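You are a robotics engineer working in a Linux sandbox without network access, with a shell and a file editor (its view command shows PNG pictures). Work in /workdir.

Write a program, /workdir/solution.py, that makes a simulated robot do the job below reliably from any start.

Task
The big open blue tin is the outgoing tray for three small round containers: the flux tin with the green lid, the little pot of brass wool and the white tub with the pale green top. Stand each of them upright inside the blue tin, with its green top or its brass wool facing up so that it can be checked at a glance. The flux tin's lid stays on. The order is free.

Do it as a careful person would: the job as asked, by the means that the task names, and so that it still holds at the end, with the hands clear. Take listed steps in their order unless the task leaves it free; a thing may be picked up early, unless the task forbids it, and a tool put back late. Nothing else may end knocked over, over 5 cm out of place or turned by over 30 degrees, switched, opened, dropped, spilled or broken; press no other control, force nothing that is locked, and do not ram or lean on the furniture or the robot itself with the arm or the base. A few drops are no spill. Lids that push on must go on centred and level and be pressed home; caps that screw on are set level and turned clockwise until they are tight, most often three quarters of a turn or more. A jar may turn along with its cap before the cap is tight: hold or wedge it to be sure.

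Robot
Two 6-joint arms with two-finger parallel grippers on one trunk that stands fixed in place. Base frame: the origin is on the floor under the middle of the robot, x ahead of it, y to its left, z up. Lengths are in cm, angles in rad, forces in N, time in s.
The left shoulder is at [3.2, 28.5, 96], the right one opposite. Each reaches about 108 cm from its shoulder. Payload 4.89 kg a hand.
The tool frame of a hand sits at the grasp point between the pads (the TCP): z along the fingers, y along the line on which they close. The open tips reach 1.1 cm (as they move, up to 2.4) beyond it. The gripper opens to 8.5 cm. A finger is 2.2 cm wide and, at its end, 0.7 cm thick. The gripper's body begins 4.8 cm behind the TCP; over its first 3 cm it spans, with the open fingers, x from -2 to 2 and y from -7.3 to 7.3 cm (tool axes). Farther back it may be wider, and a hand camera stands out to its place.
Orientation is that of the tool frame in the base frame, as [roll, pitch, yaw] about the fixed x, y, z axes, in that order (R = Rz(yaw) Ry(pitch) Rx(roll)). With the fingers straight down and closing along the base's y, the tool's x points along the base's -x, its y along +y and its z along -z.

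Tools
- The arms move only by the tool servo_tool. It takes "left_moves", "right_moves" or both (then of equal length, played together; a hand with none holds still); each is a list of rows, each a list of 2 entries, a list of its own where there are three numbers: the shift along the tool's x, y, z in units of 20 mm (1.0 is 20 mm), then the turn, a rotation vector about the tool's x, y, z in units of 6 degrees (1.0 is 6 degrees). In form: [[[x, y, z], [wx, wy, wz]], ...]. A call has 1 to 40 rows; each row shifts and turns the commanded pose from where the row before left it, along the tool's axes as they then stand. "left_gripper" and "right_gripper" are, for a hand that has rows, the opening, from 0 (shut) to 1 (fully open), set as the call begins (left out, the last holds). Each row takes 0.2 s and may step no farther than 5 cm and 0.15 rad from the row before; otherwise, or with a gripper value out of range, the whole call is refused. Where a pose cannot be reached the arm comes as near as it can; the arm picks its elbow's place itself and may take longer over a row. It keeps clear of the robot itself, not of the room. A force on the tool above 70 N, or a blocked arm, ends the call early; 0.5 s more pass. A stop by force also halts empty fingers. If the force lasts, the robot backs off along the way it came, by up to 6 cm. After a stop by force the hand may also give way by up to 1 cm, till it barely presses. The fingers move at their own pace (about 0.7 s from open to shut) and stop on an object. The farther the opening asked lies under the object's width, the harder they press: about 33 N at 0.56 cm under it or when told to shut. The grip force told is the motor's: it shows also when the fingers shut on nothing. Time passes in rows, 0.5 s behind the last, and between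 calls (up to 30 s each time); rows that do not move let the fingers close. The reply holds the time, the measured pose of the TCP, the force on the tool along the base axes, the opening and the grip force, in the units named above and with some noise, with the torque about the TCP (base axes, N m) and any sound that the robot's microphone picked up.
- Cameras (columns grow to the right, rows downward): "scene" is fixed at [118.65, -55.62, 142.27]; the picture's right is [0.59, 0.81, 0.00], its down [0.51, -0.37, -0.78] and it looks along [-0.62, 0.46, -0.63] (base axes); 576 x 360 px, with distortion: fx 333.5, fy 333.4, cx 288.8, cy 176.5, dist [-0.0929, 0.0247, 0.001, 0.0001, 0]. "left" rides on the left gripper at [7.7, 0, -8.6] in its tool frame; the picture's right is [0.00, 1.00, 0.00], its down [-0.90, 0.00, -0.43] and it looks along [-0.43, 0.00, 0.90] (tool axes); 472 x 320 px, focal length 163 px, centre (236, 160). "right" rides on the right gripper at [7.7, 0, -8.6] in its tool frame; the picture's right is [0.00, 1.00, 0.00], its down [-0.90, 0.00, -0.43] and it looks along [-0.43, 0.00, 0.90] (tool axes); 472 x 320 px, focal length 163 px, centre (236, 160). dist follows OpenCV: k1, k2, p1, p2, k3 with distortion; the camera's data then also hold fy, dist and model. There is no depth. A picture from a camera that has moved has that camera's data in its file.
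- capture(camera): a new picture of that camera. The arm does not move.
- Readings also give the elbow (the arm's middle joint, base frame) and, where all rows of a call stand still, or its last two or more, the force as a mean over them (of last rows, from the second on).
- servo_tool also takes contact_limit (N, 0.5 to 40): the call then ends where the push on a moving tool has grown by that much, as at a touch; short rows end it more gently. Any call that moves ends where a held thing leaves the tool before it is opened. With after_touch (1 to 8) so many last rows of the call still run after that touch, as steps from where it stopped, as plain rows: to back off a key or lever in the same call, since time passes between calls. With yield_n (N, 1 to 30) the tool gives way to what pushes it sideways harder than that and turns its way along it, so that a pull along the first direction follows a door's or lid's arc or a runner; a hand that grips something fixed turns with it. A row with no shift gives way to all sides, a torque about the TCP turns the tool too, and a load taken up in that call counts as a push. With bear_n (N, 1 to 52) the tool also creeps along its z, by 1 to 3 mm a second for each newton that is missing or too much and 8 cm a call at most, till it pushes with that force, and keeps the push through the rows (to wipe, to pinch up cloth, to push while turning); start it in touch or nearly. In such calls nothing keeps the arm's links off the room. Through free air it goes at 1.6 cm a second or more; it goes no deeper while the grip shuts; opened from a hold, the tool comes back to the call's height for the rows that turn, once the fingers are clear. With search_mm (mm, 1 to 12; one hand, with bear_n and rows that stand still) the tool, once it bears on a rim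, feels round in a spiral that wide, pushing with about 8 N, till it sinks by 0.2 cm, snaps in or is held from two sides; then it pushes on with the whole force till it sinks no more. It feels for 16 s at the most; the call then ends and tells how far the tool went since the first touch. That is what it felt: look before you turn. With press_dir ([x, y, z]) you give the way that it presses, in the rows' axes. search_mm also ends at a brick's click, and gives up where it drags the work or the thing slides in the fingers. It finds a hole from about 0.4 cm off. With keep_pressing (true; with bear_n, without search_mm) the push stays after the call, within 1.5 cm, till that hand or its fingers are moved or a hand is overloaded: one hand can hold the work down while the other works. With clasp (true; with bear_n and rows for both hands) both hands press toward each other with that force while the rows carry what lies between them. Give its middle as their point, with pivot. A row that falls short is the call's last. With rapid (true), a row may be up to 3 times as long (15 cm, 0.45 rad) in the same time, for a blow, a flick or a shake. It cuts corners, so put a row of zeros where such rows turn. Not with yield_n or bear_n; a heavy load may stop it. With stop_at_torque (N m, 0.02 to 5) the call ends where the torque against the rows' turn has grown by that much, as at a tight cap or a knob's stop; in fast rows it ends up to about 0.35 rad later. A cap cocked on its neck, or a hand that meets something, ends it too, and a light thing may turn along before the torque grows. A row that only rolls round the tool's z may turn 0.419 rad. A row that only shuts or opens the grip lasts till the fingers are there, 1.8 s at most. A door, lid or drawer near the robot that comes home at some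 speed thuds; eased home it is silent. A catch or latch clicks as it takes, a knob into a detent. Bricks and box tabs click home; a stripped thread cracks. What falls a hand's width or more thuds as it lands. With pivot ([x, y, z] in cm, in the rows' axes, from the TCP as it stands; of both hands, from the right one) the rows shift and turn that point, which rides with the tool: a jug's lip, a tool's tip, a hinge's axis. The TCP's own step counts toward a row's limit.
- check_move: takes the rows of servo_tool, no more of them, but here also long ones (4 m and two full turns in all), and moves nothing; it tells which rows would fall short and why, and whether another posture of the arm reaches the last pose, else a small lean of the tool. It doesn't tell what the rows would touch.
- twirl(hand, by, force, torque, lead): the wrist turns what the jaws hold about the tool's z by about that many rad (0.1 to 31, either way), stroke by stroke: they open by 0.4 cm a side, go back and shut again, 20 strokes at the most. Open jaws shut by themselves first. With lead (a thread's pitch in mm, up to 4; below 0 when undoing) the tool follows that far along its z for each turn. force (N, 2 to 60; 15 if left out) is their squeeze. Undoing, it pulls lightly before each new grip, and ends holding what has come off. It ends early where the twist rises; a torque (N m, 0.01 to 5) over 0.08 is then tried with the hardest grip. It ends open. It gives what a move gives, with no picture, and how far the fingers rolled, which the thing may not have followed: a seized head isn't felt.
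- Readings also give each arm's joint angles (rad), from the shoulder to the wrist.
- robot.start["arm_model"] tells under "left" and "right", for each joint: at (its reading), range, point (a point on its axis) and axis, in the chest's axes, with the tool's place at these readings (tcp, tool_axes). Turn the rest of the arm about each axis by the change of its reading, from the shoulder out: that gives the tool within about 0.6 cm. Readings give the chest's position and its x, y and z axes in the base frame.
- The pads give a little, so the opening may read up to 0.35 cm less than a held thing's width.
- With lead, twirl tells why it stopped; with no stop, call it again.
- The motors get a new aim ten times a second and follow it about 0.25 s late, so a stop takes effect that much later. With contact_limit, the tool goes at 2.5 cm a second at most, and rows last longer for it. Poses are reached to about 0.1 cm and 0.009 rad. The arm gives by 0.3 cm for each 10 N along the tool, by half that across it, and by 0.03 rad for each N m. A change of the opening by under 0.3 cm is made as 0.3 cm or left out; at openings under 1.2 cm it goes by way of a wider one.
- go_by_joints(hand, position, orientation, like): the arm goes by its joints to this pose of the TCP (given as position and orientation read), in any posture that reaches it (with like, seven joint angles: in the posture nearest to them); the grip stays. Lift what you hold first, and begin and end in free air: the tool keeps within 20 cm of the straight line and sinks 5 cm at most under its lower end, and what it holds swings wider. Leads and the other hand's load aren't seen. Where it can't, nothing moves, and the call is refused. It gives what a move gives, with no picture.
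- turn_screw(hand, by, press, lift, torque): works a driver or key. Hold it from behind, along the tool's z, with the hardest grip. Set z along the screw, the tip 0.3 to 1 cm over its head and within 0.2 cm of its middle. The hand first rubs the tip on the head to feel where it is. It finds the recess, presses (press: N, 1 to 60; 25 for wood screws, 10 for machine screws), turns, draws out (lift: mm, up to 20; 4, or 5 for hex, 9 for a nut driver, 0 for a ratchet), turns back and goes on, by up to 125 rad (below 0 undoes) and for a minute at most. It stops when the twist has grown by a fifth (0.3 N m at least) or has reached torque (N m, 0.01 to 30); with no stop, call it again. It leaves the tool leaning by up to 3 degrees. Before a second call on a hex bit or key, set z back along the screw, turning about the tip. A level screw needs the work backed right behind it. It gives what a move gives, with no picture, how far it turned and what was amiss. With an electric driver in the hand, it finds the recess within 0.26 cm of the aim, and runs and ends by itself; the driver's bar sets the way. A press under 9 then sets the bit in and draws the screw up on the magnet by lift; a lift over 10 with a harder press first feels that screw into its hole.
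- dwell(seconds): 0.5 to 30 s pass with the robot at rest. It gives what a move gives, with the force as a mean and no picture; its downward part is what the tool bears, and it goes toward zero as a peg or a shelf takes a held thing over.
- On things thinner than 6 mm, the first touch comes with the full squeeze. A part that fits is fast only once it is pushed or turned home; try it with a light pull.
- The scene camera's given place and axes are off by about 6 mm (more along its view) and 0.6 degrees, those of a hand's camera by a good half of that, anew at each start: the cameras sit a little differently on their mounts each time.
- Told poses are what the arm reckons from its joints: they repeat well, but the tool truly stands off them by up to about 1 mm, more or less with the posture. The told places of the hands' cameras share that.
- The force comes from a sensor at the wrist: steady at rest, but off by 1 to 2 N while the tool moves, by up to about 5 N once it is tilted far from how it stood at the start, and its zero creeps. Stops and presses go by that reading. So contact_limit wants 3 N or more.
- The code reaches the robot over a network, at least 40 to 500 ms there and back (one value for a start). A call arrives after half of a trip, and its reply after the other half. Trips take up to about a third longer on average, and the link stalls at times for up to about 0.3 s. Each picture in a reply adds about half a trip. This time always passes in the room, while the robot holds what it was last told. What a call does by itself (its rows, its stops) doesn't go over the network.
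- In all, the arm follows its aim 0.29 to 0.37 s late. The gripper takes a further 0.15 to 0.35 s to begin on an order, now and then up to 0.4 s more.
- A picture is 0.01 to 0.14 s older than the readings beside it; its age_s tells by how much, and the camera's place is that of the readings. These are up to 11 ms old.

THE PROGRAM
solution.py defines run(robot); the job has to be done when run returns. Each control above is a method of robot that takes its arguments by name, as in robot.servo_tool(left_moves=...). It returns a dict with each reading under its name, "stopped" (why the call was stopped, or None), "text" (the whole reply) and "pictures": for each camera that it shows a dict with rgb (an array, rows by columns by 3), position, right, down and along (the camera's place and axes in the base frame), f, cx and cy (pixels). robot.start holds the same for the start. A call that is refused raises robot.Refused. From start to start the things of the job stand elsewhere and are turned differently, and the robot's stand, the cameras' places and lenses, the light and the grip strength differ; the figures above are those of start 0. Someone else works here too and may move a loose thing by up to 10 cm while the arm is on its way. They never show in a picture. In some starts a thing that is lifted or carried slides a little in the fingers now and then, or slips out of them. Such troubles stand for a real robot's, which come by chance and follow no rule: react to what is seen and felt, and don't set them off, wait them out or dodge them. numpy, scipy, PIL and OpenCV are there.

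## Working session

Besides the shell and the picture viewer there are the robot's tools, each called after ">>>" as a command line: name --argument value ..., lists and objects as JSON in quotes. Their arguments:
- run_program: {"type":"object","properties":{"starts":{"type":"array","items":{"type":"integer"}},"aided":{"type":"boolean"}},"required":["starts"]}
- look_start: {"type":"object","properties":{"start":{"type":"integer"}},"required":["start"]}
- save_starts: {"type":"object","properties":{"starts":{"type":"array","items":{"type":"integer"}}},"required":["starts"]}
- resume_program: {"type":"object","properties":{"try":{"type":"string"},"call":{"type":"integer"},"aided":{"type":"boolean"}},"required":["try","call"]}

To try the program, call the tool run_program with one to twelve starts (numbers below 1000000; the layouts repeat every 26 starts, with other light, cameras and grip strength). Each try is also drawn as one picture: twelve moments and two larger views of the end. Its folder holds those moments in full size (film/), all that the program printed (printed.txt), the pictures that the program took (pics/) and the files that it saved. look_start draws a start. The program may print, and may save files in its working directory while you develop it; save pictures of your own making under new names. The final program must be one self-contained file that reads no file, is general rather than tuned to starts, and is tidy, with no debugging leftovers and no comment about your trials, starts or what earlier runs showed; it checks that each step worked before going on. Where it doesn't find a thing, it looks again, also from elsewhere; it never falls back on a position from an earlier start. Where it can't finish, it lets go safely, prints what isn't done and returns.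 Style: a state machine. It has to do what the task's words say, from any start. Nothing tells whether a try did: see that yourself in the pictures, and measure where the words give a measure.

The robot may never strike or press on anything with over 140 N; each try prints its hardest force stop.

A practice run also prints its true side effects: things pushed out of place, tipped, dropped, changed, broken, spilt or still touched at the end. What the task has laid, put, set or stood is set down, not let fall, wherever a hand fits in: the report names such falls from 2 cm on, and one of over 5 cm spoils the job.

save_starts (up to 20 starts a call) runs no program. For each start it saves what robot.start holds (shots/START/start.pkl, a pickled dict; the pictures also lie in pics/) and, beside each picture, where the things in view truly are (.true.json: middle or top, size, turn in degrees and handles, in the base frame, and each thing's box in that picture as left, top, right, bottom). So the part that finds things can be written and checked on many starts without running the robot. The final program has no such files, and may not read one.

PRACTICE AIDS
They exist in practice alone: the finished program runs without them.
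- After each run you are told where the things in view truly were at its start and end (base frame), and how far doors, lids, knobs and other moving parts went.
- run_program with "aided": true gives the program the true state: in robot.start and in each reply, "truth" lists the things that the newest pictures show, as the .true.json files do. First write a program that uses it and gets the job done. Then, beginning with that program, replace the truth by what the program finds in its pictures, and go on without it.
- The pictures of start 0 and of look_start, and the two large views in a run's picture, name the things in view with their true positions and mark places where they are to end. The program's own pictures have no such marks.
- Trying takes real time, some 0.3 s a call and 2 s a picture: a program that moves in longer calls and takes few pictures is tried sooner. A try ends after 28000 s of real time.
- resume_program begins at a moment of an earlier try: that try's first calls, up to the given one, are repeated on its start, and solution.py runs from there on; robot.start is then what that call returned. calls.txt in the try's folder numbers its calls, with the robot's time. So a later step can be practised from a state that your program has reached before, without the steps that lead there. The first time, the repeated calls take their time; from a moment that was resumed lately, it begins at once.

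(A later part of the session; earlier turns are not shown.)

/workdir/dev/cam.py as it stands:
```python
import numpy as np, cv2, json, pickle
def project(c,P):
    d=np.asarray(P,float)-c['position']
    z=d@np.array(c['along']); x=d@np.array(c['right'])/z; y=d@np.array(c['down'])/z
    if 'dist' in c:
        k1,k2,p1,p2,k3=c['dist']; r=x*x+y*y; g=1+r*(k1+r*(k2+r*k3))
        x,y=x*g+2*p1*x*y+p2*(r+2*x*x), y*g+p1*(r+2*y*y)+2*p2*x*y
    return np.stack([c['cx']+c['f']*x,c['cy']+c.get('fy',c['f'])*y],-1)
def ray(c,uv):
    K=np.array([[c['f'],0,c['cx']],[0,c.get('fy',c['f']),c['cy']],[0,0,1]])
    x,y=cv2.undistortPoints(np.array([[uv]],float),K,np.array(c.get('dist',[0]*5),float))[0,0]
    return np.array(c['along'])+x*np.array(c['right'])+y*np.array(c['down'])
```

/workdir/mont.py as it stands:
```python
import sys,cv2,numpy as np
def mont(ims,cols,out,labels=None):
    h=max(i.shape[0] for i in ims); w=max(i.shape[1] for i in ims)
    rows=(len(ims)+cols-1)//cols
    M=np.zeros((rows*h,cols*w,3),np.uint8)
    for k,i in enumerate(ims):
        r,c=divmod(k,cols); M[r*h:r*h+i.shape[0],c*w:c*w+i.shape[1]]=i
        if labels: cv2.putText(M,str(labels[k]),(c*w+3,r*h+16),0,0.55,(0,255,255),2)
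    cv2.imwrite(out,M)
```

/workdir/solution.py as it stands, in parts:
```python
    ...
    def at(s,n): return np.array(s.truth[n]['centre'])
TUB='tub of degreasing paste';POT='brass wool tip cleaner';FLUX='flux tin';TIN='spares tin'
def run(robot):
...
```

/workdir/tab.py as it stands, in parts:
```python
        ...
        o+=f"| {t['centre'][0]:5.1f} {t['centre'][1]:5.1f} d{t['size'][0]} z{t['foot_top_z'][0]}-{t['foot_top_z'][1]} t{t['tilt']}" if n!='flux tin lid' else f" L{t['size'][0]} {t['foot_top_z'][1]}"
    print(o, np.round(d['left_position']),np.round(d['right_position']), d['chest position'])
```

View /workdir/v/a.png

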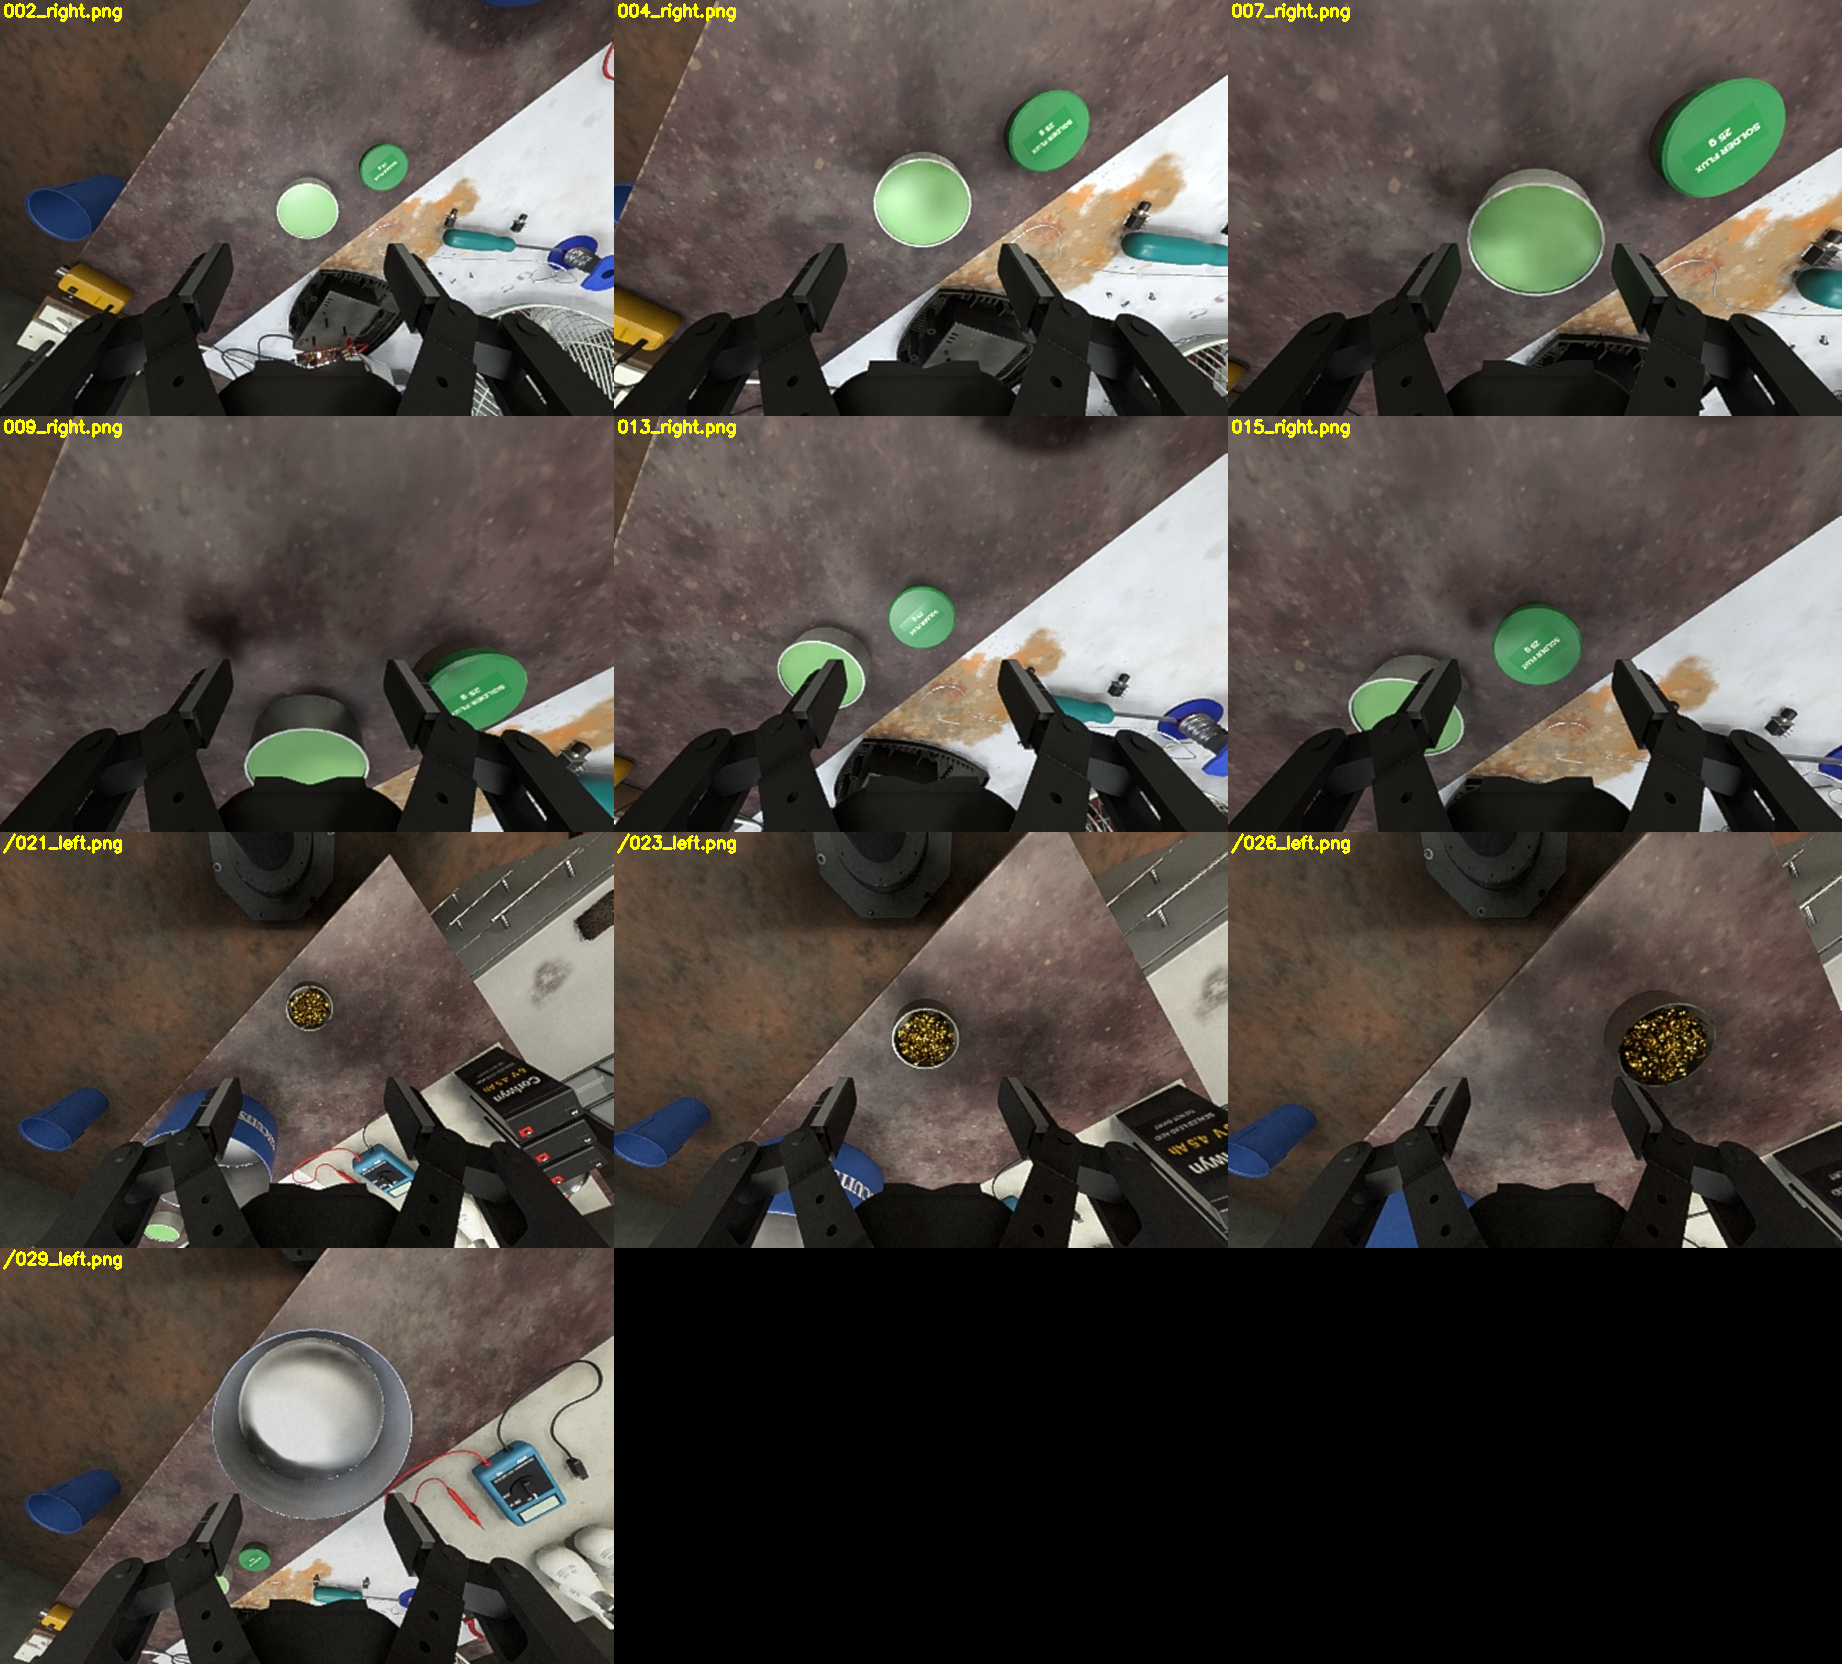

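```bash
cd /workdir; cat > /tmp/h.py <<'E'
import sys; sys.path.insert(0,'/workdir/dev'); sys.path.insert(0,'/workdir')
from cam import *
from mont import *
import itertools
from scipy.spatial.transform import Rotation as Rot
ims=[]
for s,h in ((4,'left'),(29,'left'),(21,'left'),(3,'left'),(6,'right'),(22,'right')):
    d=pickle.load(open(f'/workdir/shots/{s}/start.pkl','rb')); c=d['pictures']['scene']
    p=np.array(d[h+'_position']); R=Rot.from_euler('xyz',d[h+'_orientation']).as_matrix()
    k=3; im=cv2.resize((np.power(c['rgb'][...,::-1]/255,0.55)*255).astype(np.uint8),None,fx=k,fy=k,interpolation=cv2.INTER_CUBIC)
    def P(q): return tuple(int(a) for a in (project(c,p+R@np.array(q,float))*k))
    def box(lo,hi,col):
        C=list(itertools.product(*zip(lo,hi)))
        for a in C:
            for b in C:
                if sum(x!=y for x,y in zip(a,b))==1: cv2.line(im,P(a),P(b),col,1)
    box((-2,-7.3,-7.8),(2,7.3,-4.8),(0,255,0)); box((-1.1,4.26,-2.6),(1.1,4.96,1.1),(0,0,255)); box((-1.1,-4.96,-2.6),(1.1,-4.26,1.1),(0,0,255))
    cv2.circle(im,P((7.7,0,-8.6)),3,(0,255,255),-1)
    u,v=P((2,0,-7)); im=cv2.copyMakeBorder(im,300,300,300,300,0); ims.append(im[v+100:v+500,u+90:u+510])
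mont(ims,3,'/workdir/v/b.png')
E
python3 /tmp/h.py
```

```text
(no output)
```

View /workdir/v/b.png

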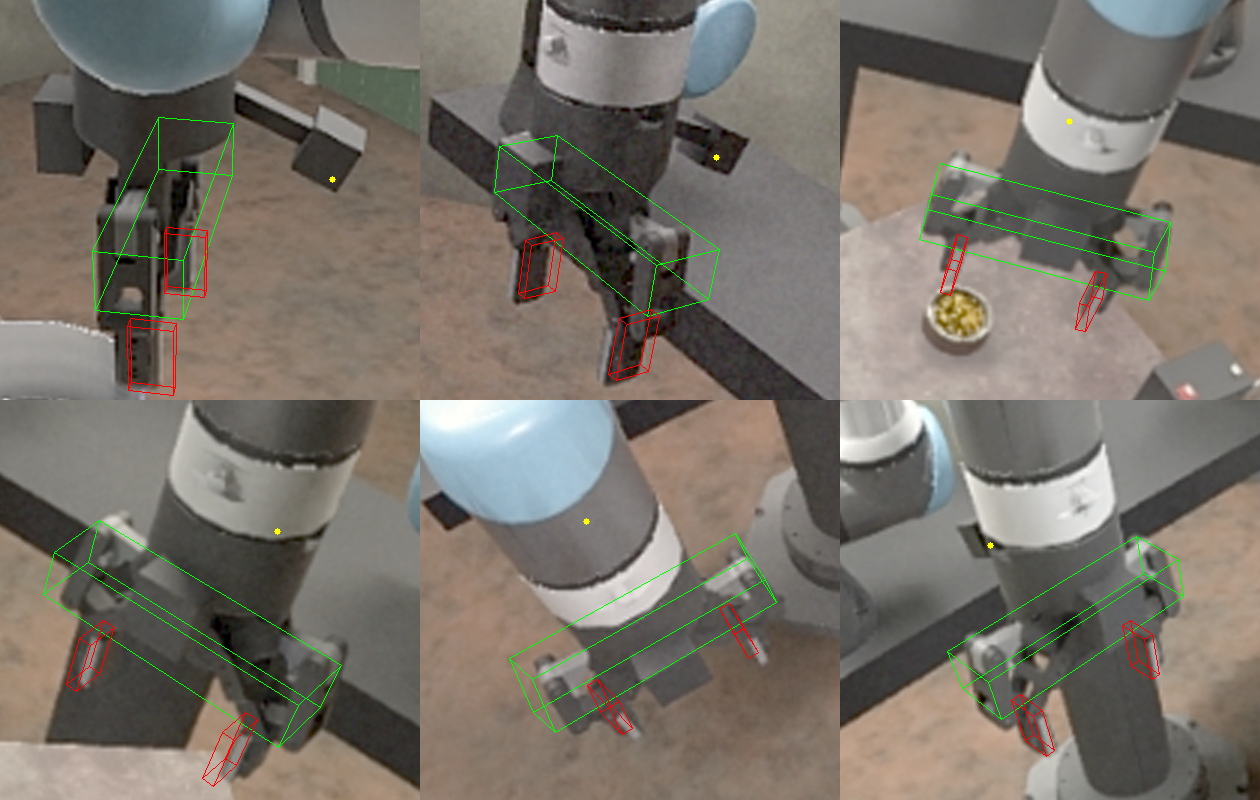

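```bash
cd /workdir; cat > dev/core.py <<'E'
import itertools
from typing import NamedTuple

import cv2
import numpy as np
from scipy.spatial.transform import Rotation


class Thing(NamedTuple):
    name: str
    radius: float
    height: float


TRAY = Thing("blue tin", 9.8, 8.5)
TUB = Thing("white tub", 4.0, 2.5)
FLUX = Thing("flux tin", 2.9, 2.0)
POT = Thing("pot of brass wool", 3.1, 2.4)
CONTAINERS = (TUB, FLUX, POT)

BENCH = 76.0
TRAY_INSIDE = 9.55
TRAY_FLOOR = BENCH + 0.2
RIM = BENCH + TRAY.height
FULL_OPENING = 8.5
TRAVEL_HEIGHT = RIM + 6.0
UP = np.array([0.0, 0.0, 1.0])


def direction(angle):
    return np.stack([np.cos(angle), np.sin(angle), np.zeros_like(angle)], -1)


def wrap(angle):
    return (angle + np.pi) % (2 * np.pi) - np.pi


def distance(a, b):
    return np.linalg.norm(np.asarray(a)[..., :2] - np.asarray(b)[..., :2], axis=-1)


class Pose(NamedTuple):
    xyz: np.ndarray
    heading: np.ndarray
    lean: np.ndarray

    def axes(self):
        heading, lean = np.broadcast_arrays(self.heading, self.lean)
        ahead = direction(heading)
        cos, sin = np.cos(lean)[..., None], np.sin(lean)[..., None]
        x, z = ahead * cos + UP * sin, ahead * sin - UP * cos
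        return np.stack([x, np.cross(z, x), z], -1)

    def shifted(self, ahead=0.0, up=0.0):
        return self._replace(xyz=self.xyz + direction(self.heading) * np.asarray(ahead)[..., None] + UP * up)

    def at_height(self, z):
        return self._replace(xyz=self.xyz * (1, 1, 0) + UP * z)

    def pick(self, index):
        return Pose(*(part[index] for part in self))


def tip_reach(opening):
    return np.sqrt(5.75 ** 2 - (3.7 - (FULL_OPENING - opening) / 2) ** 2) - 3.3


def hand_points(opening):
    def box(x, y, z):
        return list(itertools.product(*(np.linspace(a, b, int(np.ceil((b - a) / 1.5)) + 1) for a, b in (x, y, z))))
    pad, knuckle = opening / 2, 7.3 - (FULL_OPENING - opening) / 4
    half = (box((-1.1, 1.1), (pad, pad + 0.8), (-1.0, tip_reach(opening)))
            + box((-1.4, 1.4), (pad, pad + 1.5), (-3.0, -1.5))
            + box((-1.5, 1.5), (knuckle - 1.0, knuckle), (-9.5, -3.8))
            + box((-2.0, 2.0), (0.0, knuckle - 1.3), (-8.0, -4.8))
            + box((-5.9, -3.5), (0.0, 2.2), (-13.0, -8.8))
            + box((6.3, 10.0), (0.0, 1.8), (-11.0, -8.0)))
    half += [(4 * np.cos(a), 4 * np.sin(a), z) for a in np.linspace(0, np.pi, 7) for z in np.arange(-8.0, -22, -2.0)]
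    return np.vstack([half, np.multiply(half, (1, -1, 1))])


def gap_to_cylinder(points, centre, radius, top, hollow=False):
    aside = (distance(points, centre) - radius) * (-1 if hollow else 1)
    above = points[..., 2] - top
    gap = np.hypot(np.maximum(aside, 0), np.maximum(above, 0)) + np.minimum(np.maximum(aside, above), 0)
    return gap.min(-1)


class Arm:
    def __init__(self, robot, side):
        self.robot, self.side, self.reading = robot, side, robot.start
        model = robot.start["arm_model"][side]
        chest = np.array(robot.start["chest position"])
        point, axis, tcp = np.array(model["point"]) + chest, np.array(model["axis"]), np.array(model["tcp"]) + chest
        across = axis[1]
        self.shoulder = np.append(point[0, :2], point[1, 2])
        self.span = sum(np.linalg.norm(np.cross(point[b] - point[a], across)) for a, b in ((1, 3), (3, 4)))
        self.wrist_link = abs((point[6] - point[5]) @ axis[5])
        self.hand_link = abs((tcp - point[5]) @ axis[6])
        self.offset = (point[6] - point[0]) @ across
        self.roll_limit = model["range"][6][1]

    def read(self, name):
        return self.reading[f"{self.side}_{name}"]

    def frame(self):
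        return np.array(self.read("position")), Rotation.from_euler("xyz", self.read("orientation")).as_matrix()

    def pose(self):
        xyz, axes = self.frame()
        return Pose(xyz, np.arctan2(axes[0, 1], -axes[1, 1]), np.arctan2(axes[2, 0], -axes[2, 2]))

    def posture(self, pose):
        axes = pose.axes()
        wrist = pose.xyz - self.hand_link * axes[..., 2] - self.shoulder
        azimuth = np.arctan2(wrist[..., 1], wrist[..., 0]) - np.arcsin(self.offset / distance(wrist, (0, 0)))
        across = direction(azimuth + np.pi / 2)
        link = np.cross(axes[..., 2], across)
        link /= np.linalg.norm(link, axis=-1, keepdims=True)
        slack = self.span - np.linalg.norm(wrist - self.offset * across - self.wrist_link * link, axis=-1)
        roll = np.arccos(np.clip(-(link * axes[..., 0]).sum(-1), -1, 1))
        return slack, self.roll_limit - roll, azimuth + (pose.heading - azimuth) % (2 * np.pi)

    def reaches(self, pose, slack=0.5):
        spare_length, spare_roll, _ = self.posture(pose)
        return (spare_length > slack) & (spare_roll > 0.06 * slack)

    def servo(self, rows, opening=None, **options):
        if opening is not None:
            options[f"{self.side}_gripper"] = float(np.clip(opening / FULL_OPENING, 0, 1))
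        self.reading = self.robot.servo_tool(**{f"{self.side}_moves": rows}, **options)
        return self.reading["stopped"]

    def grip(self, opening):
        self.servo([[[0, 0, 0], [0, 0, 0]]] * 2, opening)

    def path(self, goal, step):
        start = self.pose()
        first, last = self.posture(start)[2], self.posture(goal)[2]
        count = int(max(np.linalg.norm(goal.xyz - start.xyz) / step,
                        np.hypot(last - first, goal.lean - start.lean) / 0.13)) + 1
        share = np.arange(1, count + 1) / count
        way = Pose(start.xyz + share[:, None] * (goal.xyz - start.xyz), first + share * (last - first),
                   start.lean + share * (goal.lean - start.lean))
        wanted = min(0.3, self.posture(start)[0], self.posture(goal)[0])
        for _ in range(4):
            inward = (self.shoulder - way.xyz) * (1, 1, 0) / distance(way.xyz, self.shoulder)[:, None]
            way.xyz[:-1] += (inward * np.maximum(wanted - self.posture(way)[0], 0)[:, None])[:-1]
        return way

    def move(self, goal, step=3.0, opening=None, **options):
        way = self.path(goal, step)
        xyz, axes = self.frame()
        rows = []
        for next_xyz, next_axes in zip(way.xyz, way.axes()):
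            turn = Rotation.from_matrix(axes.T @ next_axes).as_rotvec(degrees=True)
            rows.append([(axes.T @ (next_xyz - xyz) / 2).tolist(), (turn / 6).tolist()])
            xyz, axes = next_xyz, next_axes
        for first in range(0, len(rows), 40):
            if self.servo(rows[first:first + 40], opening, **options):
                break
        now = self.pose()
        print(f"  {self.side} t={self.reading['time']} goal {goal.xyz.round(2)} h{np.degrees(goal.heading):.0f} l{np.degrees(goal.lean):.0f} err {(now.xyz-goal.xyz).round(2)} {np.degrees(wrap(now.heading-goal.heading)):.1f} {np.degrees(now.lean-goal.lean):.1f} F {self.read('force')} w {self.read('width')} gf {self.read('gripper_force')} slack {self.posture(goal)[0]:.1f} q4 {self.read('joint angles')[3]} q7 {self.read('joint angles')[6]} stop {self.reading['stopped']}", [l for l in self.reading['text'].split('\n') if 'sound' in l or 'hear' in l])
        return not self.reading["stopped"] and np.linalg.norm(now.xyz - goal.xyz) < 0.6


SLIDE = 4.0
HEADINGS = np.radians(np.arange(0, 360, 5.0))
LEANS = np.radians([10, 15, 20, 25, 30, 35, 40, 45, 50])
BEST_LEAN = np.radians(25)


def holding_pose(thing, xy, heading, lean, floor):
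    heading, lean = np.broadcast_arrays(heading, lean)
    height = 0.3 + tip_reach(2 * thing.radius - 0.3) * np.cos(lean) + 1.1 * np.sin(lean)
    back = (height - thing.height + 0.7) * np.tan(lean)
    xyz = np.pad(xy, [(0, 0)] * (np.ndim(xy) - 1) + [(0, 1)]) + UP * (floor + height)[..., None]
    return Pose(xyz, heading, lean).shifted(ahead=-back)


def hand_gap(pose, opening, places, without, in_tray):
    points = pose.xyz[..., None, :] + hand_points(opening) @ np.swapaxes(pose.axes(), -1, -2)
    gap = gap_to_cylinder(points, places[TRAY], TRAY_INSIDE if in_tray else TRAY.radius, RIM, hollow=in_tray)
    for other in CONTAINERS:
        if other != without and other in places:
            gap = np.minimum(gap, gap_to_cylinder(points, places[other], other.radius, TRAY_FLOOR + other.height))
    return gap


def plan_grasp(arms, thing, places):
    heading, lean = (grid.ravel() for grid in np.meshgrid(HEADINGS, LEANS))
    grasp = holding_pose(thing, places[thing], heading, lean, BENCH)
    ready = grasp.shifted(ahead=-SLIDE)
    gap = np.minimum(*(hand_gap(pose, FULL_OPENING, places, thing, False) for pose in (grasp, ready)))
    best = None
    for arm in arms:
        able = arm.reaches(grasp) & arm.reaches(ready) & arm.reaches(grasp.at_height(TRAVEL_HEIGHT), 0.1) & (gap > 0.5)
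        slack, _, twist = arm.posture(grasp)
        score = (np.minimum(gap, 2.5) - 3 * abs(lean - BEST_LEAN) + 0.2 * np.minimum(slack, 2)
                 - 0.15 * abs(twist - arm.posture(arm.pose())[2]) - 0.03 * distance(places[thing], arm.shoulder))
        index = np.argmax(np.where(able, score, -np.inf))
        if able[index] and (best is None or score[index] > best[0]):
            best = score[index], arm, grasp.pick(index), gap[index]
    return best and best[1:]


def release_opening(thing):
    return min(2 * thing.radius + 0.9, FULL_OPENING)


def plan_seat(arms, arm, thing, lean, places, placed):
    centre = places[TRAY]
    bearing, wall_gap, skew = (grid.ravel() for grid in np.meshgrid(
        HEADINGS, np.arange(0.8, 3.1, 0.3), np.radians([-15, 0, 15])))
    spot = centre + (direction(bearing) * (TRAY_INSIDE - thing.radius - wall_gap)[:, None])[:, :2]
    seat = holding_pose(thing, spot, bearing + skew, lean, TRAY_FLOOR)
    gap = np.minimum(wall_gap, hand_gap(seat, release_opening(thing), {k: places[k] for k in [TRAY, *placed]}, thing, True))
    for other in placed:
        gap = np.minimum(gap, distance(spot, places[other]) - thing.radius - other.radius)
    able = arm.reaches(seat, 1.0) & arm.reaches(seat.at_height(TRAVEL_HEIGHT), 1.0)

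    later = []
    for other in CONTAINERS:
        if other != thing and other not in placed:
            ring = centre + direction(HEADINGS[::2])[:, :2] * (TRAY_INSIDE - other.radius - 1.4)
            user = min(arms, key=lambda a: distance(a.shoulder, places[other]))
            usable = user.reaches(holding_pose(other, ring, HEADINGS[::2], BEST_LEAN, TRAY_FLOOR).at_height(TRAVEL_HEIGHT), 2.0)
            room = np.where(usable, distance(spot[:, None], ring) - thing.radius - other.radius, -2.0)
            for third in placed:
                room = np.minimum(room, distance(ring, places[third]) - third.radius - other.radius)
            later.append((other, ring, room))
    room = np.full(len(spot), 2.0)
    if len(later) == 1:
        room = later[0][2].max(1)
    elif len(later) == 2:
        (a, ring_a, room_a), (b, ring_b, room_b) = later
        between = distance(ring_a[:, None], ring_b) - a.radius - b.radius
        room = np.minimum(np.minimum(room_a[:, :, None], room_b[:, None]), between).max((1, 2))
    score = (np.minimum(np.minimum(gap, room), 1.6) + 0.2 * np.minimum(gap, 2.0)
             - 0.03 * abs(arm.posture(seat)[2] - arm.posture(arm.pose())[2]) - 0.1 * abs(skew))
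    index = np.argmax(np.where(able, score, -np.inf))
    print('  seat', thing.name, 'bearing', np.degrees(bearing[index]).round(), 'wall', wall_gap[index], 'gap', gap[index].round(2), 'room', room[index].round(2), able[index])
    return seat.pick(index), spot[index]
E
cat > dev/e2.py <<'E'
import pickle
NAMES={'tub of degreasing paste':TUB,'brass wool tip cleaner':POT,'flux tin':FLUX,'flux tin lid':FLUX,'spares tin':TRAY}
def run(robot):
    arms=[Arm(robot,'left'),Arm(robot,'right')]
    places={}; log=[]
    def note(rep):
        for t in rep['truth']:
            if t['name'] in NAMES:
                k=NAMES[t['name']]; xy=np.array(t['centre'][:2])
                if k in places and distance(places[k],xy)>1 and k!=held[0]: print('MOVED',t['name'],places[k],xy)
                places[k]=xy
    held=[None]
    def look(cam,tag,arm=None):
        rep=robot.capture(camera=cam); note(rep)
        tr={t['name']:(t['centre'],t['tilt']) for t in rep['truth'] if t['name'] in NAMES}
        log.append(dict(cam=cam,tag=tag,pic=rep['pictures'][cam],truth=tr,held=held[0] and held[0].name,frame=arm and arm.frame(),width=arm and arm.read('width')))
        print(tag,cam,{k[:8]+k[-3:]:v for k,v in tr.items() if tag.split()[0][:4] in k or tag.startswith('end')})
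        return tr
    def park(arm):
        s=1 if arm.side=='left' else -1
        p=arm.pose()
        if p.xyz[2]<TRAVEL_HEIGHT-1: arm.move(p.at_height(TRAVEL_HEIGHT))
        arm.move(Pose(np.array([45.,s*32,106]),np.pi,0.),step=4)
    note(robot.start)
    for a in arms: park(a)
    look('scene','start')
    if FLUX not in places:
        arms[1].move(Pose(np.array([80.,-15,98]),np.pi,0.)); look('right','search',arms[1])
    placed=[]; last=None
    for thing,tag in ((TUB,'tub'),(FLUX,'flux'),(POT,'brass')):
      for attempt in range(4):
        plan=plan_grasp(arms,thing,places)
        if not plan: print('no plan',thing); break
        arm,grasp,gap=plan; print('plan',tag,arm.side,grasp,gap)
        if last and last is not arm: park(last)
        last=arm
        ready=grasp.shifted(ahead=-SLIDE); was=places[thing]
        arm.move(ready.at_height(TRAVEL_HEIGHT),opening=8.5); look(arm.side,tag+' hover',arm)
        if distance(was,places[thing])>1: continue
        ok=arm.move(ready,step=0.5,contact_limit=5); look(arm.side,tag+' ready',arm)
        if not ok or distance(was,places[thing])>1:
            arm.move(arm.pose().at_height(TRAVEL_HEIGHT)); continue
        arm.move(grasp,step=0.5,contact_limit=5)
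        arm.grip(2*thing.radius-1.0); print('grip',arm.read('width'),arm.read('gripper_force'),arm.read('force'))
        held[0]=thing
        look(arm.side,tag+' gripped',arm)
        ok=arm.move(grasp.at_height(TRAVEL_HEIGHT),step=1.5); look(arm.side,tag+' lifted',arm)
        if ok:
            seat,spot=plan_seat(arms,arm,thing,grasp.lean,places,placed)
            ok=arm.move(seat.at_height(TRAVEL_HEIGHT)); was=places[TRAY]; look(arm.side,tag+' over',arm)
        if ok:
            if distance(was,places[TRAY])>0.5:
                seat,spot=plan_seat(arms,arm,thing,grasp.lean,places,placed); arm.move(seat.at_height(TRAVEL_HEIGHT))
            ok=arm.move(seat.shifted(up=1.0),step=0.5,contact_limit=5); look(arm.side,tag+' low',arm)
        if ok:
            arm.move(seat.shifted(up=-0.5),step=0.1,contact_limit=4); print('seat z',seat.xyz[2],'got',arm.pose().xyz[2])
            arm.grip(release_opening(thing)); held[0]=None; print('released',arm.read('width'),arm.read('force'))
            look(arm.side,tag+' released',arm)
            arm.move(arm.pose().at_height(TRAVEL_HEIGHT),step=1.0)
            look(arm.side,tag+' after',arm); placed.append(thing); break
        print('TROUBLE',arm.reading['text'])
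        held[0]=None
        arm.move(arm.pose().at_height(TRAVEL_HEIGHT+3),opening=8.5); look(arm.side,'end lost',arm); look('scene','end lost')
        if distance(places[thing],places[TRAY])<9: placed.append(thing); break
    last.move(Pose(np.append(places[TRAY],95)+(3,0,0),np.pi,0.),opening=8.5); look(last.side,'end',last)
    park(last); look('scene','end')
    pickle.dump(log,open('log.pkl','wb'))
E
cat dev/core.py dev/e2.py > solution.py
cat > /tmp/t.py <<'E'
import pickle,json,time
exec(open('/workdir/dev/core.py').read())
NAMES={'tub of degreasing paste':TUB,'brass wool tip cleaner':POT,'flux tin':FLUX,'flux tin lid':FLUX,'spares tin':TRAY}
class Rb: pass
for s in (0,4,7,11,17,21):
    r=Rb(); r.start=pickle.load(open(f'/workdir/shots/{s}/start.pkl','rb'))
    places={NAMES[t['name']]:np.array(t['centre'][:2]) for t in json.load(open(f'/workdir/shots/{s}/pics/000_scene.true.json'))['things'] if t['name'] in NAMES}
    arms=[Arm(r,'left'),Arm(r,'right')]
    if s==0: print([{k:v for k,v in a.__dict__.items() if k not in('robot','reading')} for a in arms])
    placed=[]
    for th in CONTAINERS:
        t=time.time(); arm,g,gap=plan_grasp(arms,th,places)
        print(s,th.name,arm.side,g.xyz.round(1),np.degrees(g.heading),np.degrees(g.lean).round(),gap.round(1),arm.posture(g)[0].round(1),end='')
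        seat,spot=plan_seat(arms,arm,th,g.lean,places,placed); places[th]=spot; placed.append(th)
print(time.time()-t)
E
python3 /tmp/t.py
```

```text
[{'side': 'left', 'shoulder': array([ 6.02, 41.98, 96.  ]), 'span': np.float64(81.70331246949034), 'wrist_link': np.float64(9.997268), 'hand_link': np.float64(24.20568400000001), 'offset': np.float64(-13.398406999999999), 'roll_limit': 3.05433}, {'side': 'right', 'shoulder': array([  6.02, -42.02,  96.  ]), 'span': np.float64(81.70088332086772), 'wrist_link': np.float64(10.001234), 'hand_link': np.float64(24.202748000000007), 'offset': np.float64(13.392618), 'roll_limit': 3.05433}]
0 white tub right [ 91.9 -22.1  78. ] 110.0 25.0 6.7 2.3  seat white tub bearing 185.0 wall 1.4000000000000001 gap 1.32 room 1.41 True
0 flux tin right [ 86.6 -13.2  78.6] 125.00000000000001 25.0 13.6 3.3  seat flux tin bearing 310.0 wall 1.4000000000000001 gap 1.4 room 1.41 True
0 pot of brass wool left [37.4 13.  78.5] 180.0 25.0 6.7 41.1  seat pot of brass wool bearing 50.0 wall 1.4000000000000001 gap 1.31 room 2.0 True
4 white tub right [100.6 -34.3  78. ] 65.0 25.0 8.6 2.3  seat white tub bearing 185.0 wall 1.4000000000000001 gap 1.32 room 1.41 True
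4 flux tin right [ 93.4 -20.4  78.6] 100.0 25.0 6.8 2.6  seat flux tin bearing 310.0 wall 1.4000000000000001 gap 1.4 room 1.41 True
4 pot of brass wool left [57.9 12.4 78.5] 180.0 25.0 11.0 22.7  seat pot of brass wool bearing 50.0 wall 1.4000000000000001 gap 1.31 room 2.0 True
7 white tub right [106.6 -22.7  78.1] 14.999999999999998 30.0 6.0 1.0  seat white tub bearing 155.0 wall 1.4000000000000001 gap 1.4 room 1.41 True
7 flux tin right [96.7 -9.8 78.6] 70.0 25.0 8.8 2.4  seat flux tin bearing 280.0 wall 1.4000000000000001 gap 1.4 room 1.41 True
7 pot of brass wool left [58.9 28.9 78.5] 180.0 25.0 8.9 27.0  seat pot of brass wool bearing 20.0 wall 1.4000000000000001 gap 1.31 room 2.0 True
11 white tub right [110.  -34.6  78.1] 10.0 40.0 13.3 1.5  seat white tub bearing 180.0 wall 0.8 gap 0.8 room 1.78 True
11 flux tin right [100.  -13.2  78.6] 50.0 25.0 13.2 2.3  seat flux tin bearing 310.0 wall 1.7000000000000002 gap 1.57 room 1.66 True
11 pot of brass wool left [61.2 14.1 78.5] 250.00000000000003 25.0 3.0 31.3  seat pot of brass wool bearing 50.0 wall 1.7000000000000002 gap 1.34 room 2.0 True
17 white tub right [ 96.3 -37.7  78. ] 90.0 25.0 17.1 2.0  seat white tub bearing 185.0 wall 1.4000000000000001 gap 1.32 room 1.41 True
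17 flux tin right [ 90.1 -16.8  78.6] 115.0 25.0 17.3 2.5  seat flux tin bearing 60.0 wall 1.4000000000000001 gap 1.4 room 1.41 True
17 pot of brass wool left [52.3 12.6 78.5] 265.0 25.0 2.6 42.3  seat pot of brass wool bearing 320.0 wall 1.4000000000000001 gap 1.31 room 2.0 True
21 white tub right [80.8 -8.8 78. ] 135.0 25.0 2.6 6.1  seat white tub bearing 175.0 wall 1.4000000000000001 gap 1.32 room 1.41 True
21 flux tin right [93.2 -6.2 78.6] 85.0 25.0 10.8 2.5  seat flux tin bearing 300.0 wall 1.4000000000000001 gap 1.4 room 1.41 True
21 pot of brass wool left [49.7 27.1 78.5] 180.0 25.0 7.3 35.6  seat pot of brass wool bearing 40.0 wall 1.4000000000000001 gap 1.31 room 2.0 True
0.2029879093170166
```

>>> run_program --starts '[0,11]' --aided true

```text
start 0: the program ran to its end; ended at 137 s after 62 calls; force stops 0; side effects: none; picture: runs/004_start0/film.png
truly, at the start (base frame, cm): flux tin middle [86.3, -12.7, 76.9], turned -45.0 degrees; spares tin middle [60.8, -2.5, 80.2], turned -147.0 degrees; brass wool tip cleaner middle [37.0, 13.0, 77.2], turned -103.0 degrees; tub of degreasing paste middle [91.9, -22.0, 77.2], turned 3.0 degrees; black meter lead middle [59.5, 28.9, 76.3]; brass wool middle [37.0, 13.0, 78.1], slid to -0.0 (shut 0.0, open 1.1); voltmeter dial middle [69.7, 27.3, 79.3], turned to 0.0 degrees (shut 0.0, open 90.0); six volt battery middle [47.4, 39.6, 81.3], turned -48.0 degrees; six volt battery middle [51.9, 43.6, 81.3], turned -44.0 degrees; red meter lead middle [70.7, 14.6, 76.3]; blue voltmeter middle [70.7, 28.3, 77.4], turned -45.0 degrees; red meter probe middle [75.9, 22.9, 76.6], turned -135.0 degrees; black meter clip middle [68.2, 36.4, 76.6], turned -45.0 degrees; six volt battery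 middle [56.4, 47.5, 81.3], turned -40.0 degrees; flux tin lid middle [86.3, -12.7, 77.6], turned -45.0 degrees
truly, at the end (base frame, cm): flux tin middle [65.6, -4.7, 77.3], turned -175.0 degrees; spares tin middle [60.8, -2.5, 80.2], turned -147.0 degrees; brass wool tip cleaner middle [58.3, -6.9, 77.6], turned -43.0 degrees; tub of degreasing paste middle [59.8, 1.4, 77.6], turned -2.0 degrees; six volt battery middle [47.4, 39.6, 81.3], turned -48.0 degrees; six volt battery middle [51.9, 43.6, 81.3], turned -44.0 degrees; six volt battery middle [56.4, 47.5, 81.3], turned -40.0 degrees; black meter lead middle [59.5, 28.9, 76.3]; voltmeter dial middle [69.7, 27.3, 79.3], turned to 0.0 degrees (shut 0.0, open 90.0); black meter clip middle [68.2, 36.4, 76.6], turned -45.0 degrees; blue voltmeter middle [70.7, 28.3, 77.4], turned -45.0 degrees; brass wool middle [58.3, -6.9, 78.5], slid to -0.0 (shut 0.0, open 1.1); red meter lead middle [70.7, 14.6, 76.3]; red meter probe middle [75.9, 22.9, 76.6], turned -135.0 degrees; flux tin lid middle [65.6, -4.7, 78.0], turned -175.0 degrees; bulb cap middle [81.7, 45.6, 84.9], turned -45.0 degrees
truly, parts that move: brass wool slides from 0 (shut) to 11 (open) mm: -0 at the start, -0 to -0 on the way, -0 at the end; voltmeter dial turns from 0 (shut) to 90 (open) degrees: 0 at the start, 0 to 0 on the way, 0 at the end; new power switch button slides from 0 (shut) to 3 (open) mm: -0 at the start, -0 to -0 on the way, -0 at the end; worn power switch button slides from 0 (shut) to 3 (open) mm: -0 at the start, -0 to -0 on the way, -0 at the end
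] h180 l25 err [-0.01 -0.01  0.05] -0.2 -0.2 F [1.0, -0.8, -0.9] w 8.52 gf 0.1 slack 37.7 q4 2.007 q7 0.286 stop None []
brass ready left {'brass woner': ([37.0, 13.0, 77.2], 0)}
  left t=104.2 goal [37.38 13.   78.51] h180 l25 err [ 0.03 -0.02 -0.05] 0.3 -0.2 F [1.7, -0.7, -1.5] w 8.52 gf 0.2 slack 41.1 q4 2.105 q7 0.318 stop None []
grip 6.2 29.9 [1.3, -1.0, -0.8]
brass gripped left {'brass woner': ([37.0, 12.9, 77.2], 0)}
  left t=109.5 goal [37.38 13.   90.5 ] h180 l25 err [-0.03  0.03 -0.01] -0.1 0.2 F [0.5, -0.3, -3.4] w 6.2 gf 29.3 slack 37.0 q4 1.986 q7 0.305 stop None []
brass lifted left {'brass woner': ([36.9, 13.0, 89.2], 0)}
  seat pot of brass wool bearing 240.0 wall 1.4000000000000001 gap 1.31 room 2.0 True
  left t=113.2 goal [58.46 -6.55 90.5 ] h240 l25 err [ 0.05 -0.   -0.04] 0.2 0.2 F [0.7, -0.7, -2.9] w 6.2 gf 29.5 slack 20.7 q4 1.457 q7 1.449 stop None []
brass over left {'brass woner': ([58.3, -7.0, 89.2], 0)}
  left t=119.2 goal [58.46 -6.55 79.71] h240 l25 err [0.08 0.08 0.02] -0.1 -0.0 F [1.2, -0.4, -1.9] w 6.2 gf 30.0 slack 22.8 q4 1.529 q7 1.443 stop None []
brass low left {'brass woner': ([58.3, -6.9, 78.5], 0)}
  left t=123.1 goal [58.46 -6.55 78.21] h240 l25 err [0.06 0.05 0.64] -0.1 -0.0 F [0.2, -0.7, 0.1] w 6.2 gf 29.6 slack 22.9 q4 1.532 q7 1.443 stop stopped in row 13 (left hand): the force on the tool changed by as much as was asked; the commanded pose now lies on the row's line, as far along as the tool got []
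seat z 78.7096851902019 got 78.85
released 7.12 [0.6, -1.1, -0.8]
brass released left {'brass woner': ([58.3, -6.9, 77.6], 0)}
  left t=128.9 goal [58.51 -6.5  90.5 ] h-120 l25 err [-0.02 -0.07 -0.01] 0.0 0.0 F [0.6, -0.6, -0.8] w 7.12 gf 0.1 slack 20.6 q4 1.454 q7 1.445 stop None []
brass after left {'brass woner': ([58.3, -6.9, 77.6], 0)}
  left t=132.2 goal [63.8 -2.5 95. ] h180 l0 err [ 0.03 -0.04  0.05] 0.1 0.0 F [0.1, -0.4, -0.2] w 8.52 gf 0.1 slack 15.8 q4 1.258 q7 0.476 stop None []
end left {'flux tintin': ([65.6, -4.7, 77.3], 0), 'spares ttin': ([60.8, -2.5, 80.2], 0), 'brass woner': ([58.3, -6.9, 77.6], 0), 'tub of dste': ([59.8, 1.4, 77.6], 0), 'flux tinlid': ([65.6, -4.7, 78.0], 0)}
  left t=135.9 goal [ 45.  32. 106.] h180 l0 err [-0.06  0.08 -0.16] 0.2 -0.2 F [-0.1, 0.0, -1.1] w 8.52 gf 0.1 slack 37.5 q4 2.009 q7 -0.093 stop None []
end scene {'spares ttin': ([60.8, -2.5, 80.2], 0), 'brass woner': ([58.3, -6.9, 77.6], 0), 'tub of dste': ([59.8, 1.4, 77.6], 0), 'flux tinlid': ([65.6, -4.7, 78.0], 0)}

start 11: the program ran to its end; ended at 136 s after 74 calls; force stops 0; side effects: none; picture: runs/004_start11/film.png
truly, at the start (base frame, cm): flux tin middle [100.4, -12.7, 76.9], turned -45.0 degrees; spares tin middle [71.0, -0.7, 80.2], turned -134.0 degrees; brass wool tip cleaner middle [61.1, 13.7, 77.2], turned -146.0 degrees; tub of degreasing paste middle [110.2, -34.6, 77.2], turned 39.0 degrees; brass wool middle [61.1, 13.7, 78.1], slid to -0.0 (shut 0.0, open 1.1); six volt battery middle [61.5, 39.6, 81.3], turned -48.0 degrees; black meter lead middle [73.6, 28.8, 76.3]; six volt battery middle [66.0, 43.6, 81.3], turned -44.0 degrees; voltmeter dial middle [83.9, 27.3, 79.3], turned to 0.0 degrees (shut 0.0, open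 90.0); red meter lead middle [84.8, 14.6, 76.3]; blue voltmeter middle [84.9, 28.3, 77.4], turned -45.0 degrees; six volt battery middle [70.6, 47.5, 81.3], turned -40.0 degrees; black meter clip middle [82.3, 36.4, 76.6], turned -45.0 degrees; red meter probe middle [90.0, 22.9, 76.6], turned -135.0 degrees
truly, at the end (base frame, cm): flux tin middle [66.3, 0.4, 77.3], turned 85.0 degrees; spares tin middle [71.0, -0.7, 80.2], turned -134.0 degrees; brass wool tip cleaner middle [71.0, -5.5, 77.6], turned -123.0 degrees; tub of degreasing paste middle [75.0, 2.0, 77.6], turned 64.0 degrees; six volt battery middle [61.5, 39.6, 81.3], turned -48.0 degrees; six volt battery middle [66.0, 43.6, 81.3], turned -44.0 degrees; six volt battery middle [70.6, 47.5, 81.3], turned -40.0 degrees; black meter lead middle [73.6, 28.8, 76.3]
truly, parts that move: brass wool slides from 0 (shut) to 11 (open) mm: -0 at the start, -0 to -0 on the way, -0 at the end; voltmeter dial turns from 0 (shut) to 90 (open) degrees: 0 at the start, 0 to 0 on the way, 0 at the end; torch slider slides from 0 (shut) to 7 (open) mm: 0 at the start, 0 to 0 on the way, 0 at the end; power strip switch turns from -12 (shut) to 12 (open) degrees: 12 at the start, 12 to 12 on the way, 12 at the end; soldering iron switch turns from -12 (shut) to 12 (open) degrees: -12 at the start, -12 to -12 on the way, -12 at the end; worn power switch button slides from 0 (shut) to 3 (open) mm: -0 at the start, -0 to -0 on the way, -0 at the end; new power switch button slides from 0 (shut) to 3 (open) mm: -0 at the start, -0 to -0 on the way, -0 at the end
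50 l25 err [ 0.05  0.03 -0.17] 0.0 -0.1 F [-0.5, -0.1, -0.5] w 8.52 gf 0.2 slack 31.8 q4 1.833 q7 1.213 stop None []
brass ready left {'brass woner': ([60.1, 13.5, 77.2], 0)}
  left t=106.9 goal [60.23 13.85 78.51] h250 l25 err [-0.01 -0.05  0.  ] -0.1 0.2 F [-0.2, 0.1, -0.9] w 8.52 gf 0.0 slack 32.2 q4 1.838 q7 1.283 stop None []
grip 6.09 31.6 [0.0, -0.2, -0.8]
brass gripped left {'brass woner': ([60.1, 13.5, 77.2], 0)}
  left t=112.0 goal [60.23 13.85 90.5 ] h250 l25 err [ 0.03 -0.01  0.05] -0.1 0.2 F [0.0, 0.1, -2.3] w 6.09 gf 31.6 slack 29.5 q4 1.751 q7 1.283 stop None []
brass lifted left {'brass woner': ([60.1, 13.6, 89.2], 0)}
  seat pot of brass wool bearing 270.0 wall 1.7000000000000002 gap 1.36 room 2.0 True
  left t=114.7 goal [71.   -5.07 90.5 ] h270 l25 err [ 0.06  0.06 -0.04] 0.1 -0.5 F [-0.3, -0.1, -1.7] w 6.09 gf 31.6 slack 16.4 q4 1.286 q7 1.941 stop None []
brass over left {'brass woner': ([71.0, -5.3, 89.2], 1)}
  left t=120.1 goal [71.   -5.07 79.71] h270 l25 err [ 0.11 -0.06  0.06] 0.1 0.0 F [0.0, 0.0, -1.6] w 6.09 gf 31.3 slack 18.0 q4 1.353 q7 1.941 stop None []
brass low left {'brass woner': ([71.1, -5.4, 78.4], 0)}
  left t=123.5 goal [71.   -5.07 78.21] h270 l25 err [ 0.01 -0.11  0.72] 0.2 0.0 F [-0.3, -0.4, 0.4] w 6.09 gf 31.4 slack 18.0 q4 1.356 q7 1.943 stop stopped in row 13 (left hand): the force on the tool changed by as much as was asked; the commanded pose now lies on the row's line, as far along as the tool got []
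seat z 78.7096851902019 got 78.93
released 7.11 [-0.2, -0.1, -0.3]
brass released left {'brass woner': ([71.0, -5.5, 77.6], 0)}
  left t=128.5 goal [71.01 -5.18 90.5 ] h-90 l25 err [-0.01  0.03 -0.04] 0.1 0.0 F [-0.5, -0.1, -0.5] w 7.11 gf 0.1 slack 16.2 q4 1.288 q7 1.932 stop None []
brass after left {'brass woner': ([71.0, -5.5, 77.6], 0)}
  left t=132.1 goal [74.  -0.7 95. ] h180 l0 err [-0.04  0.02  0.02] 0.2 0.4 F [-0.1, 0.3, -0.1] w 8.52 gf 0.1 slack 8.8 q4 0.929 q7 0.396 stop None []
end left {'flux tintin': ([66.3, 0.4, 77.3], 0), 'spares ttin': ([71.0, -0.7, 80.2], 0), 'brass woner': ([71.0, -5.5, 77.6], 0), 'tub of dste': ([75.0, 2.0, 77.6], 0), 'flux tinlid': ([66.3, 0.4, 78.0], 0)}
  left t=135.6 goal [ 45.  32. 106.] h180 l0 err [ 0.02  0.02 -0.22] -0.3 -0.1 F [0.3, 0.1, 0.3] w 8.52 gf 0.0 slack 37.5 q4 2.007 q7 -0.094 stop None []
end scene {'flux tintin': ([66.3, 0.4, 77.3], 0), 'spares ttin': ([71.0, -0.7, 80.2], 0), 'brass woner': ([71.0, -5.5, 77.6], 0), 'tub of dste': ([75.0, 2.0, 77.6], 0)}
```

```bash
cd /workdir; grep -h -E "MOVED|TROUBLE|^grip|seat z|released [0-9]" runs/004_start*/printed.txt | cut -c1-150; grep -E "flux" runs/004_start11/printed.txt | cut -c1-160 | head -12
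```

```text
grip 8.0 29.2 [-0.2, 0.4, 0.1]
seat z 78.24165787389808 got 78.45
released 8.52 [-0.6, 0.9, 0.6]
grip 5.76 27.9 [0.5, 0.1, 0.1]
seat z 78.78881118125189 got 79.04
released 6.68 [0.3, 0.7, 0.2]
grip 6.2 29.9 [1.3, -1.0, -0.8]
seat z 78.7096851902019 got 78.85
released 7.12 [0.6, -1.1, -0.8]
grip 7.92 26.7 [-0.4, 0.0, 0.0]
seat z 78.28624558773801 got 78.48
released 8.52 [-1.1, -0.3, 0.7]
grip 5.91 30.4 [-0.9, 0.1, 0.9]
seat z 78.78881118125189 got 78.96
released 6.81 [-0.4, -0.2, 0.2]
grip 6.12 26.4 [-1.4, 0.4, 0.6]
TROUBLE time: 94.8
grip 6.09 31.6 [0.0, -0.2, -0.8]
seat z 78.7096851902019 got 78.93
released 7.11 [-0.2, -0.1, -0.3]
plan flux right Pose(xyz=array([ 99.90770394, -13.04470941,  78.58881118]), heading=np.float64(0.6108652381980153), lean=np.float64(0.4363323129985824)) 11.0889
flux hover right {'flux tintin': ([100.4, -12.7, 76.9], 0), 'flux tinlid': ([100.4, -12.7, 77.6], 0)}
flux ready right {'flux tintin': ([100.4, -12.7, 76.9], 0), 'flux tinlid': ([100.4, -12.7, 77.6], 0)}
flux gripped right {'flux tintin': ([100.4, -12.7, 76.9], 0), 'flux tinlid': ([100.4, -12.7, 77.6], 0)}
flux lifted right {'flux tintin': ([100.5, -12.8, 88.8], 0), 'flux tinlid': ([100.5, -12.8, 89.5], 0)}
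  seat flux tin bearing 165.0 wall 2.0 gap 1.57 room 1.62 True
flux over right {'flux tintin': ([66.5, 0.4, 88.9], 0), 'flux tinlid': ([66.5, 0.4, 89.6], 0)}
flux low right {'flux tintin': ([66.4, 0.4, 78.3], 0), 'flux tinlid': ([66.4, 0.4, 79.0], 0)}
flux released right {'flux tintin': ([66.3, 0.4, 77.3], 0), 'flux tinlid': ([66.3, 0.4, 78.0], 0)}
flux after right {'flux tintin': ([66.3, 0.4, 77.3], 0), 'flux tinlid': ([66.3, 0.4, 78.0], 0)}
end lost left {'flux tintin': ([66.3, 0.4, 77.3], 0), 'spares ttin': ([71.0, -0.7, 80.2], 0), 'brass woner': ([60.1, 13.5, 77.2], 0), 'tub of dste': ([75.0, 2.0
end lost scene {'flux tintin': ([66.3, 0.4, 77.3], 0), 'spares ttin': ([71.0, -0.7, 80.2], 0), 'brass woner': ([60.1, 13.5, 77.2], 0), 'tub of dste': ([75.0, 2.
```

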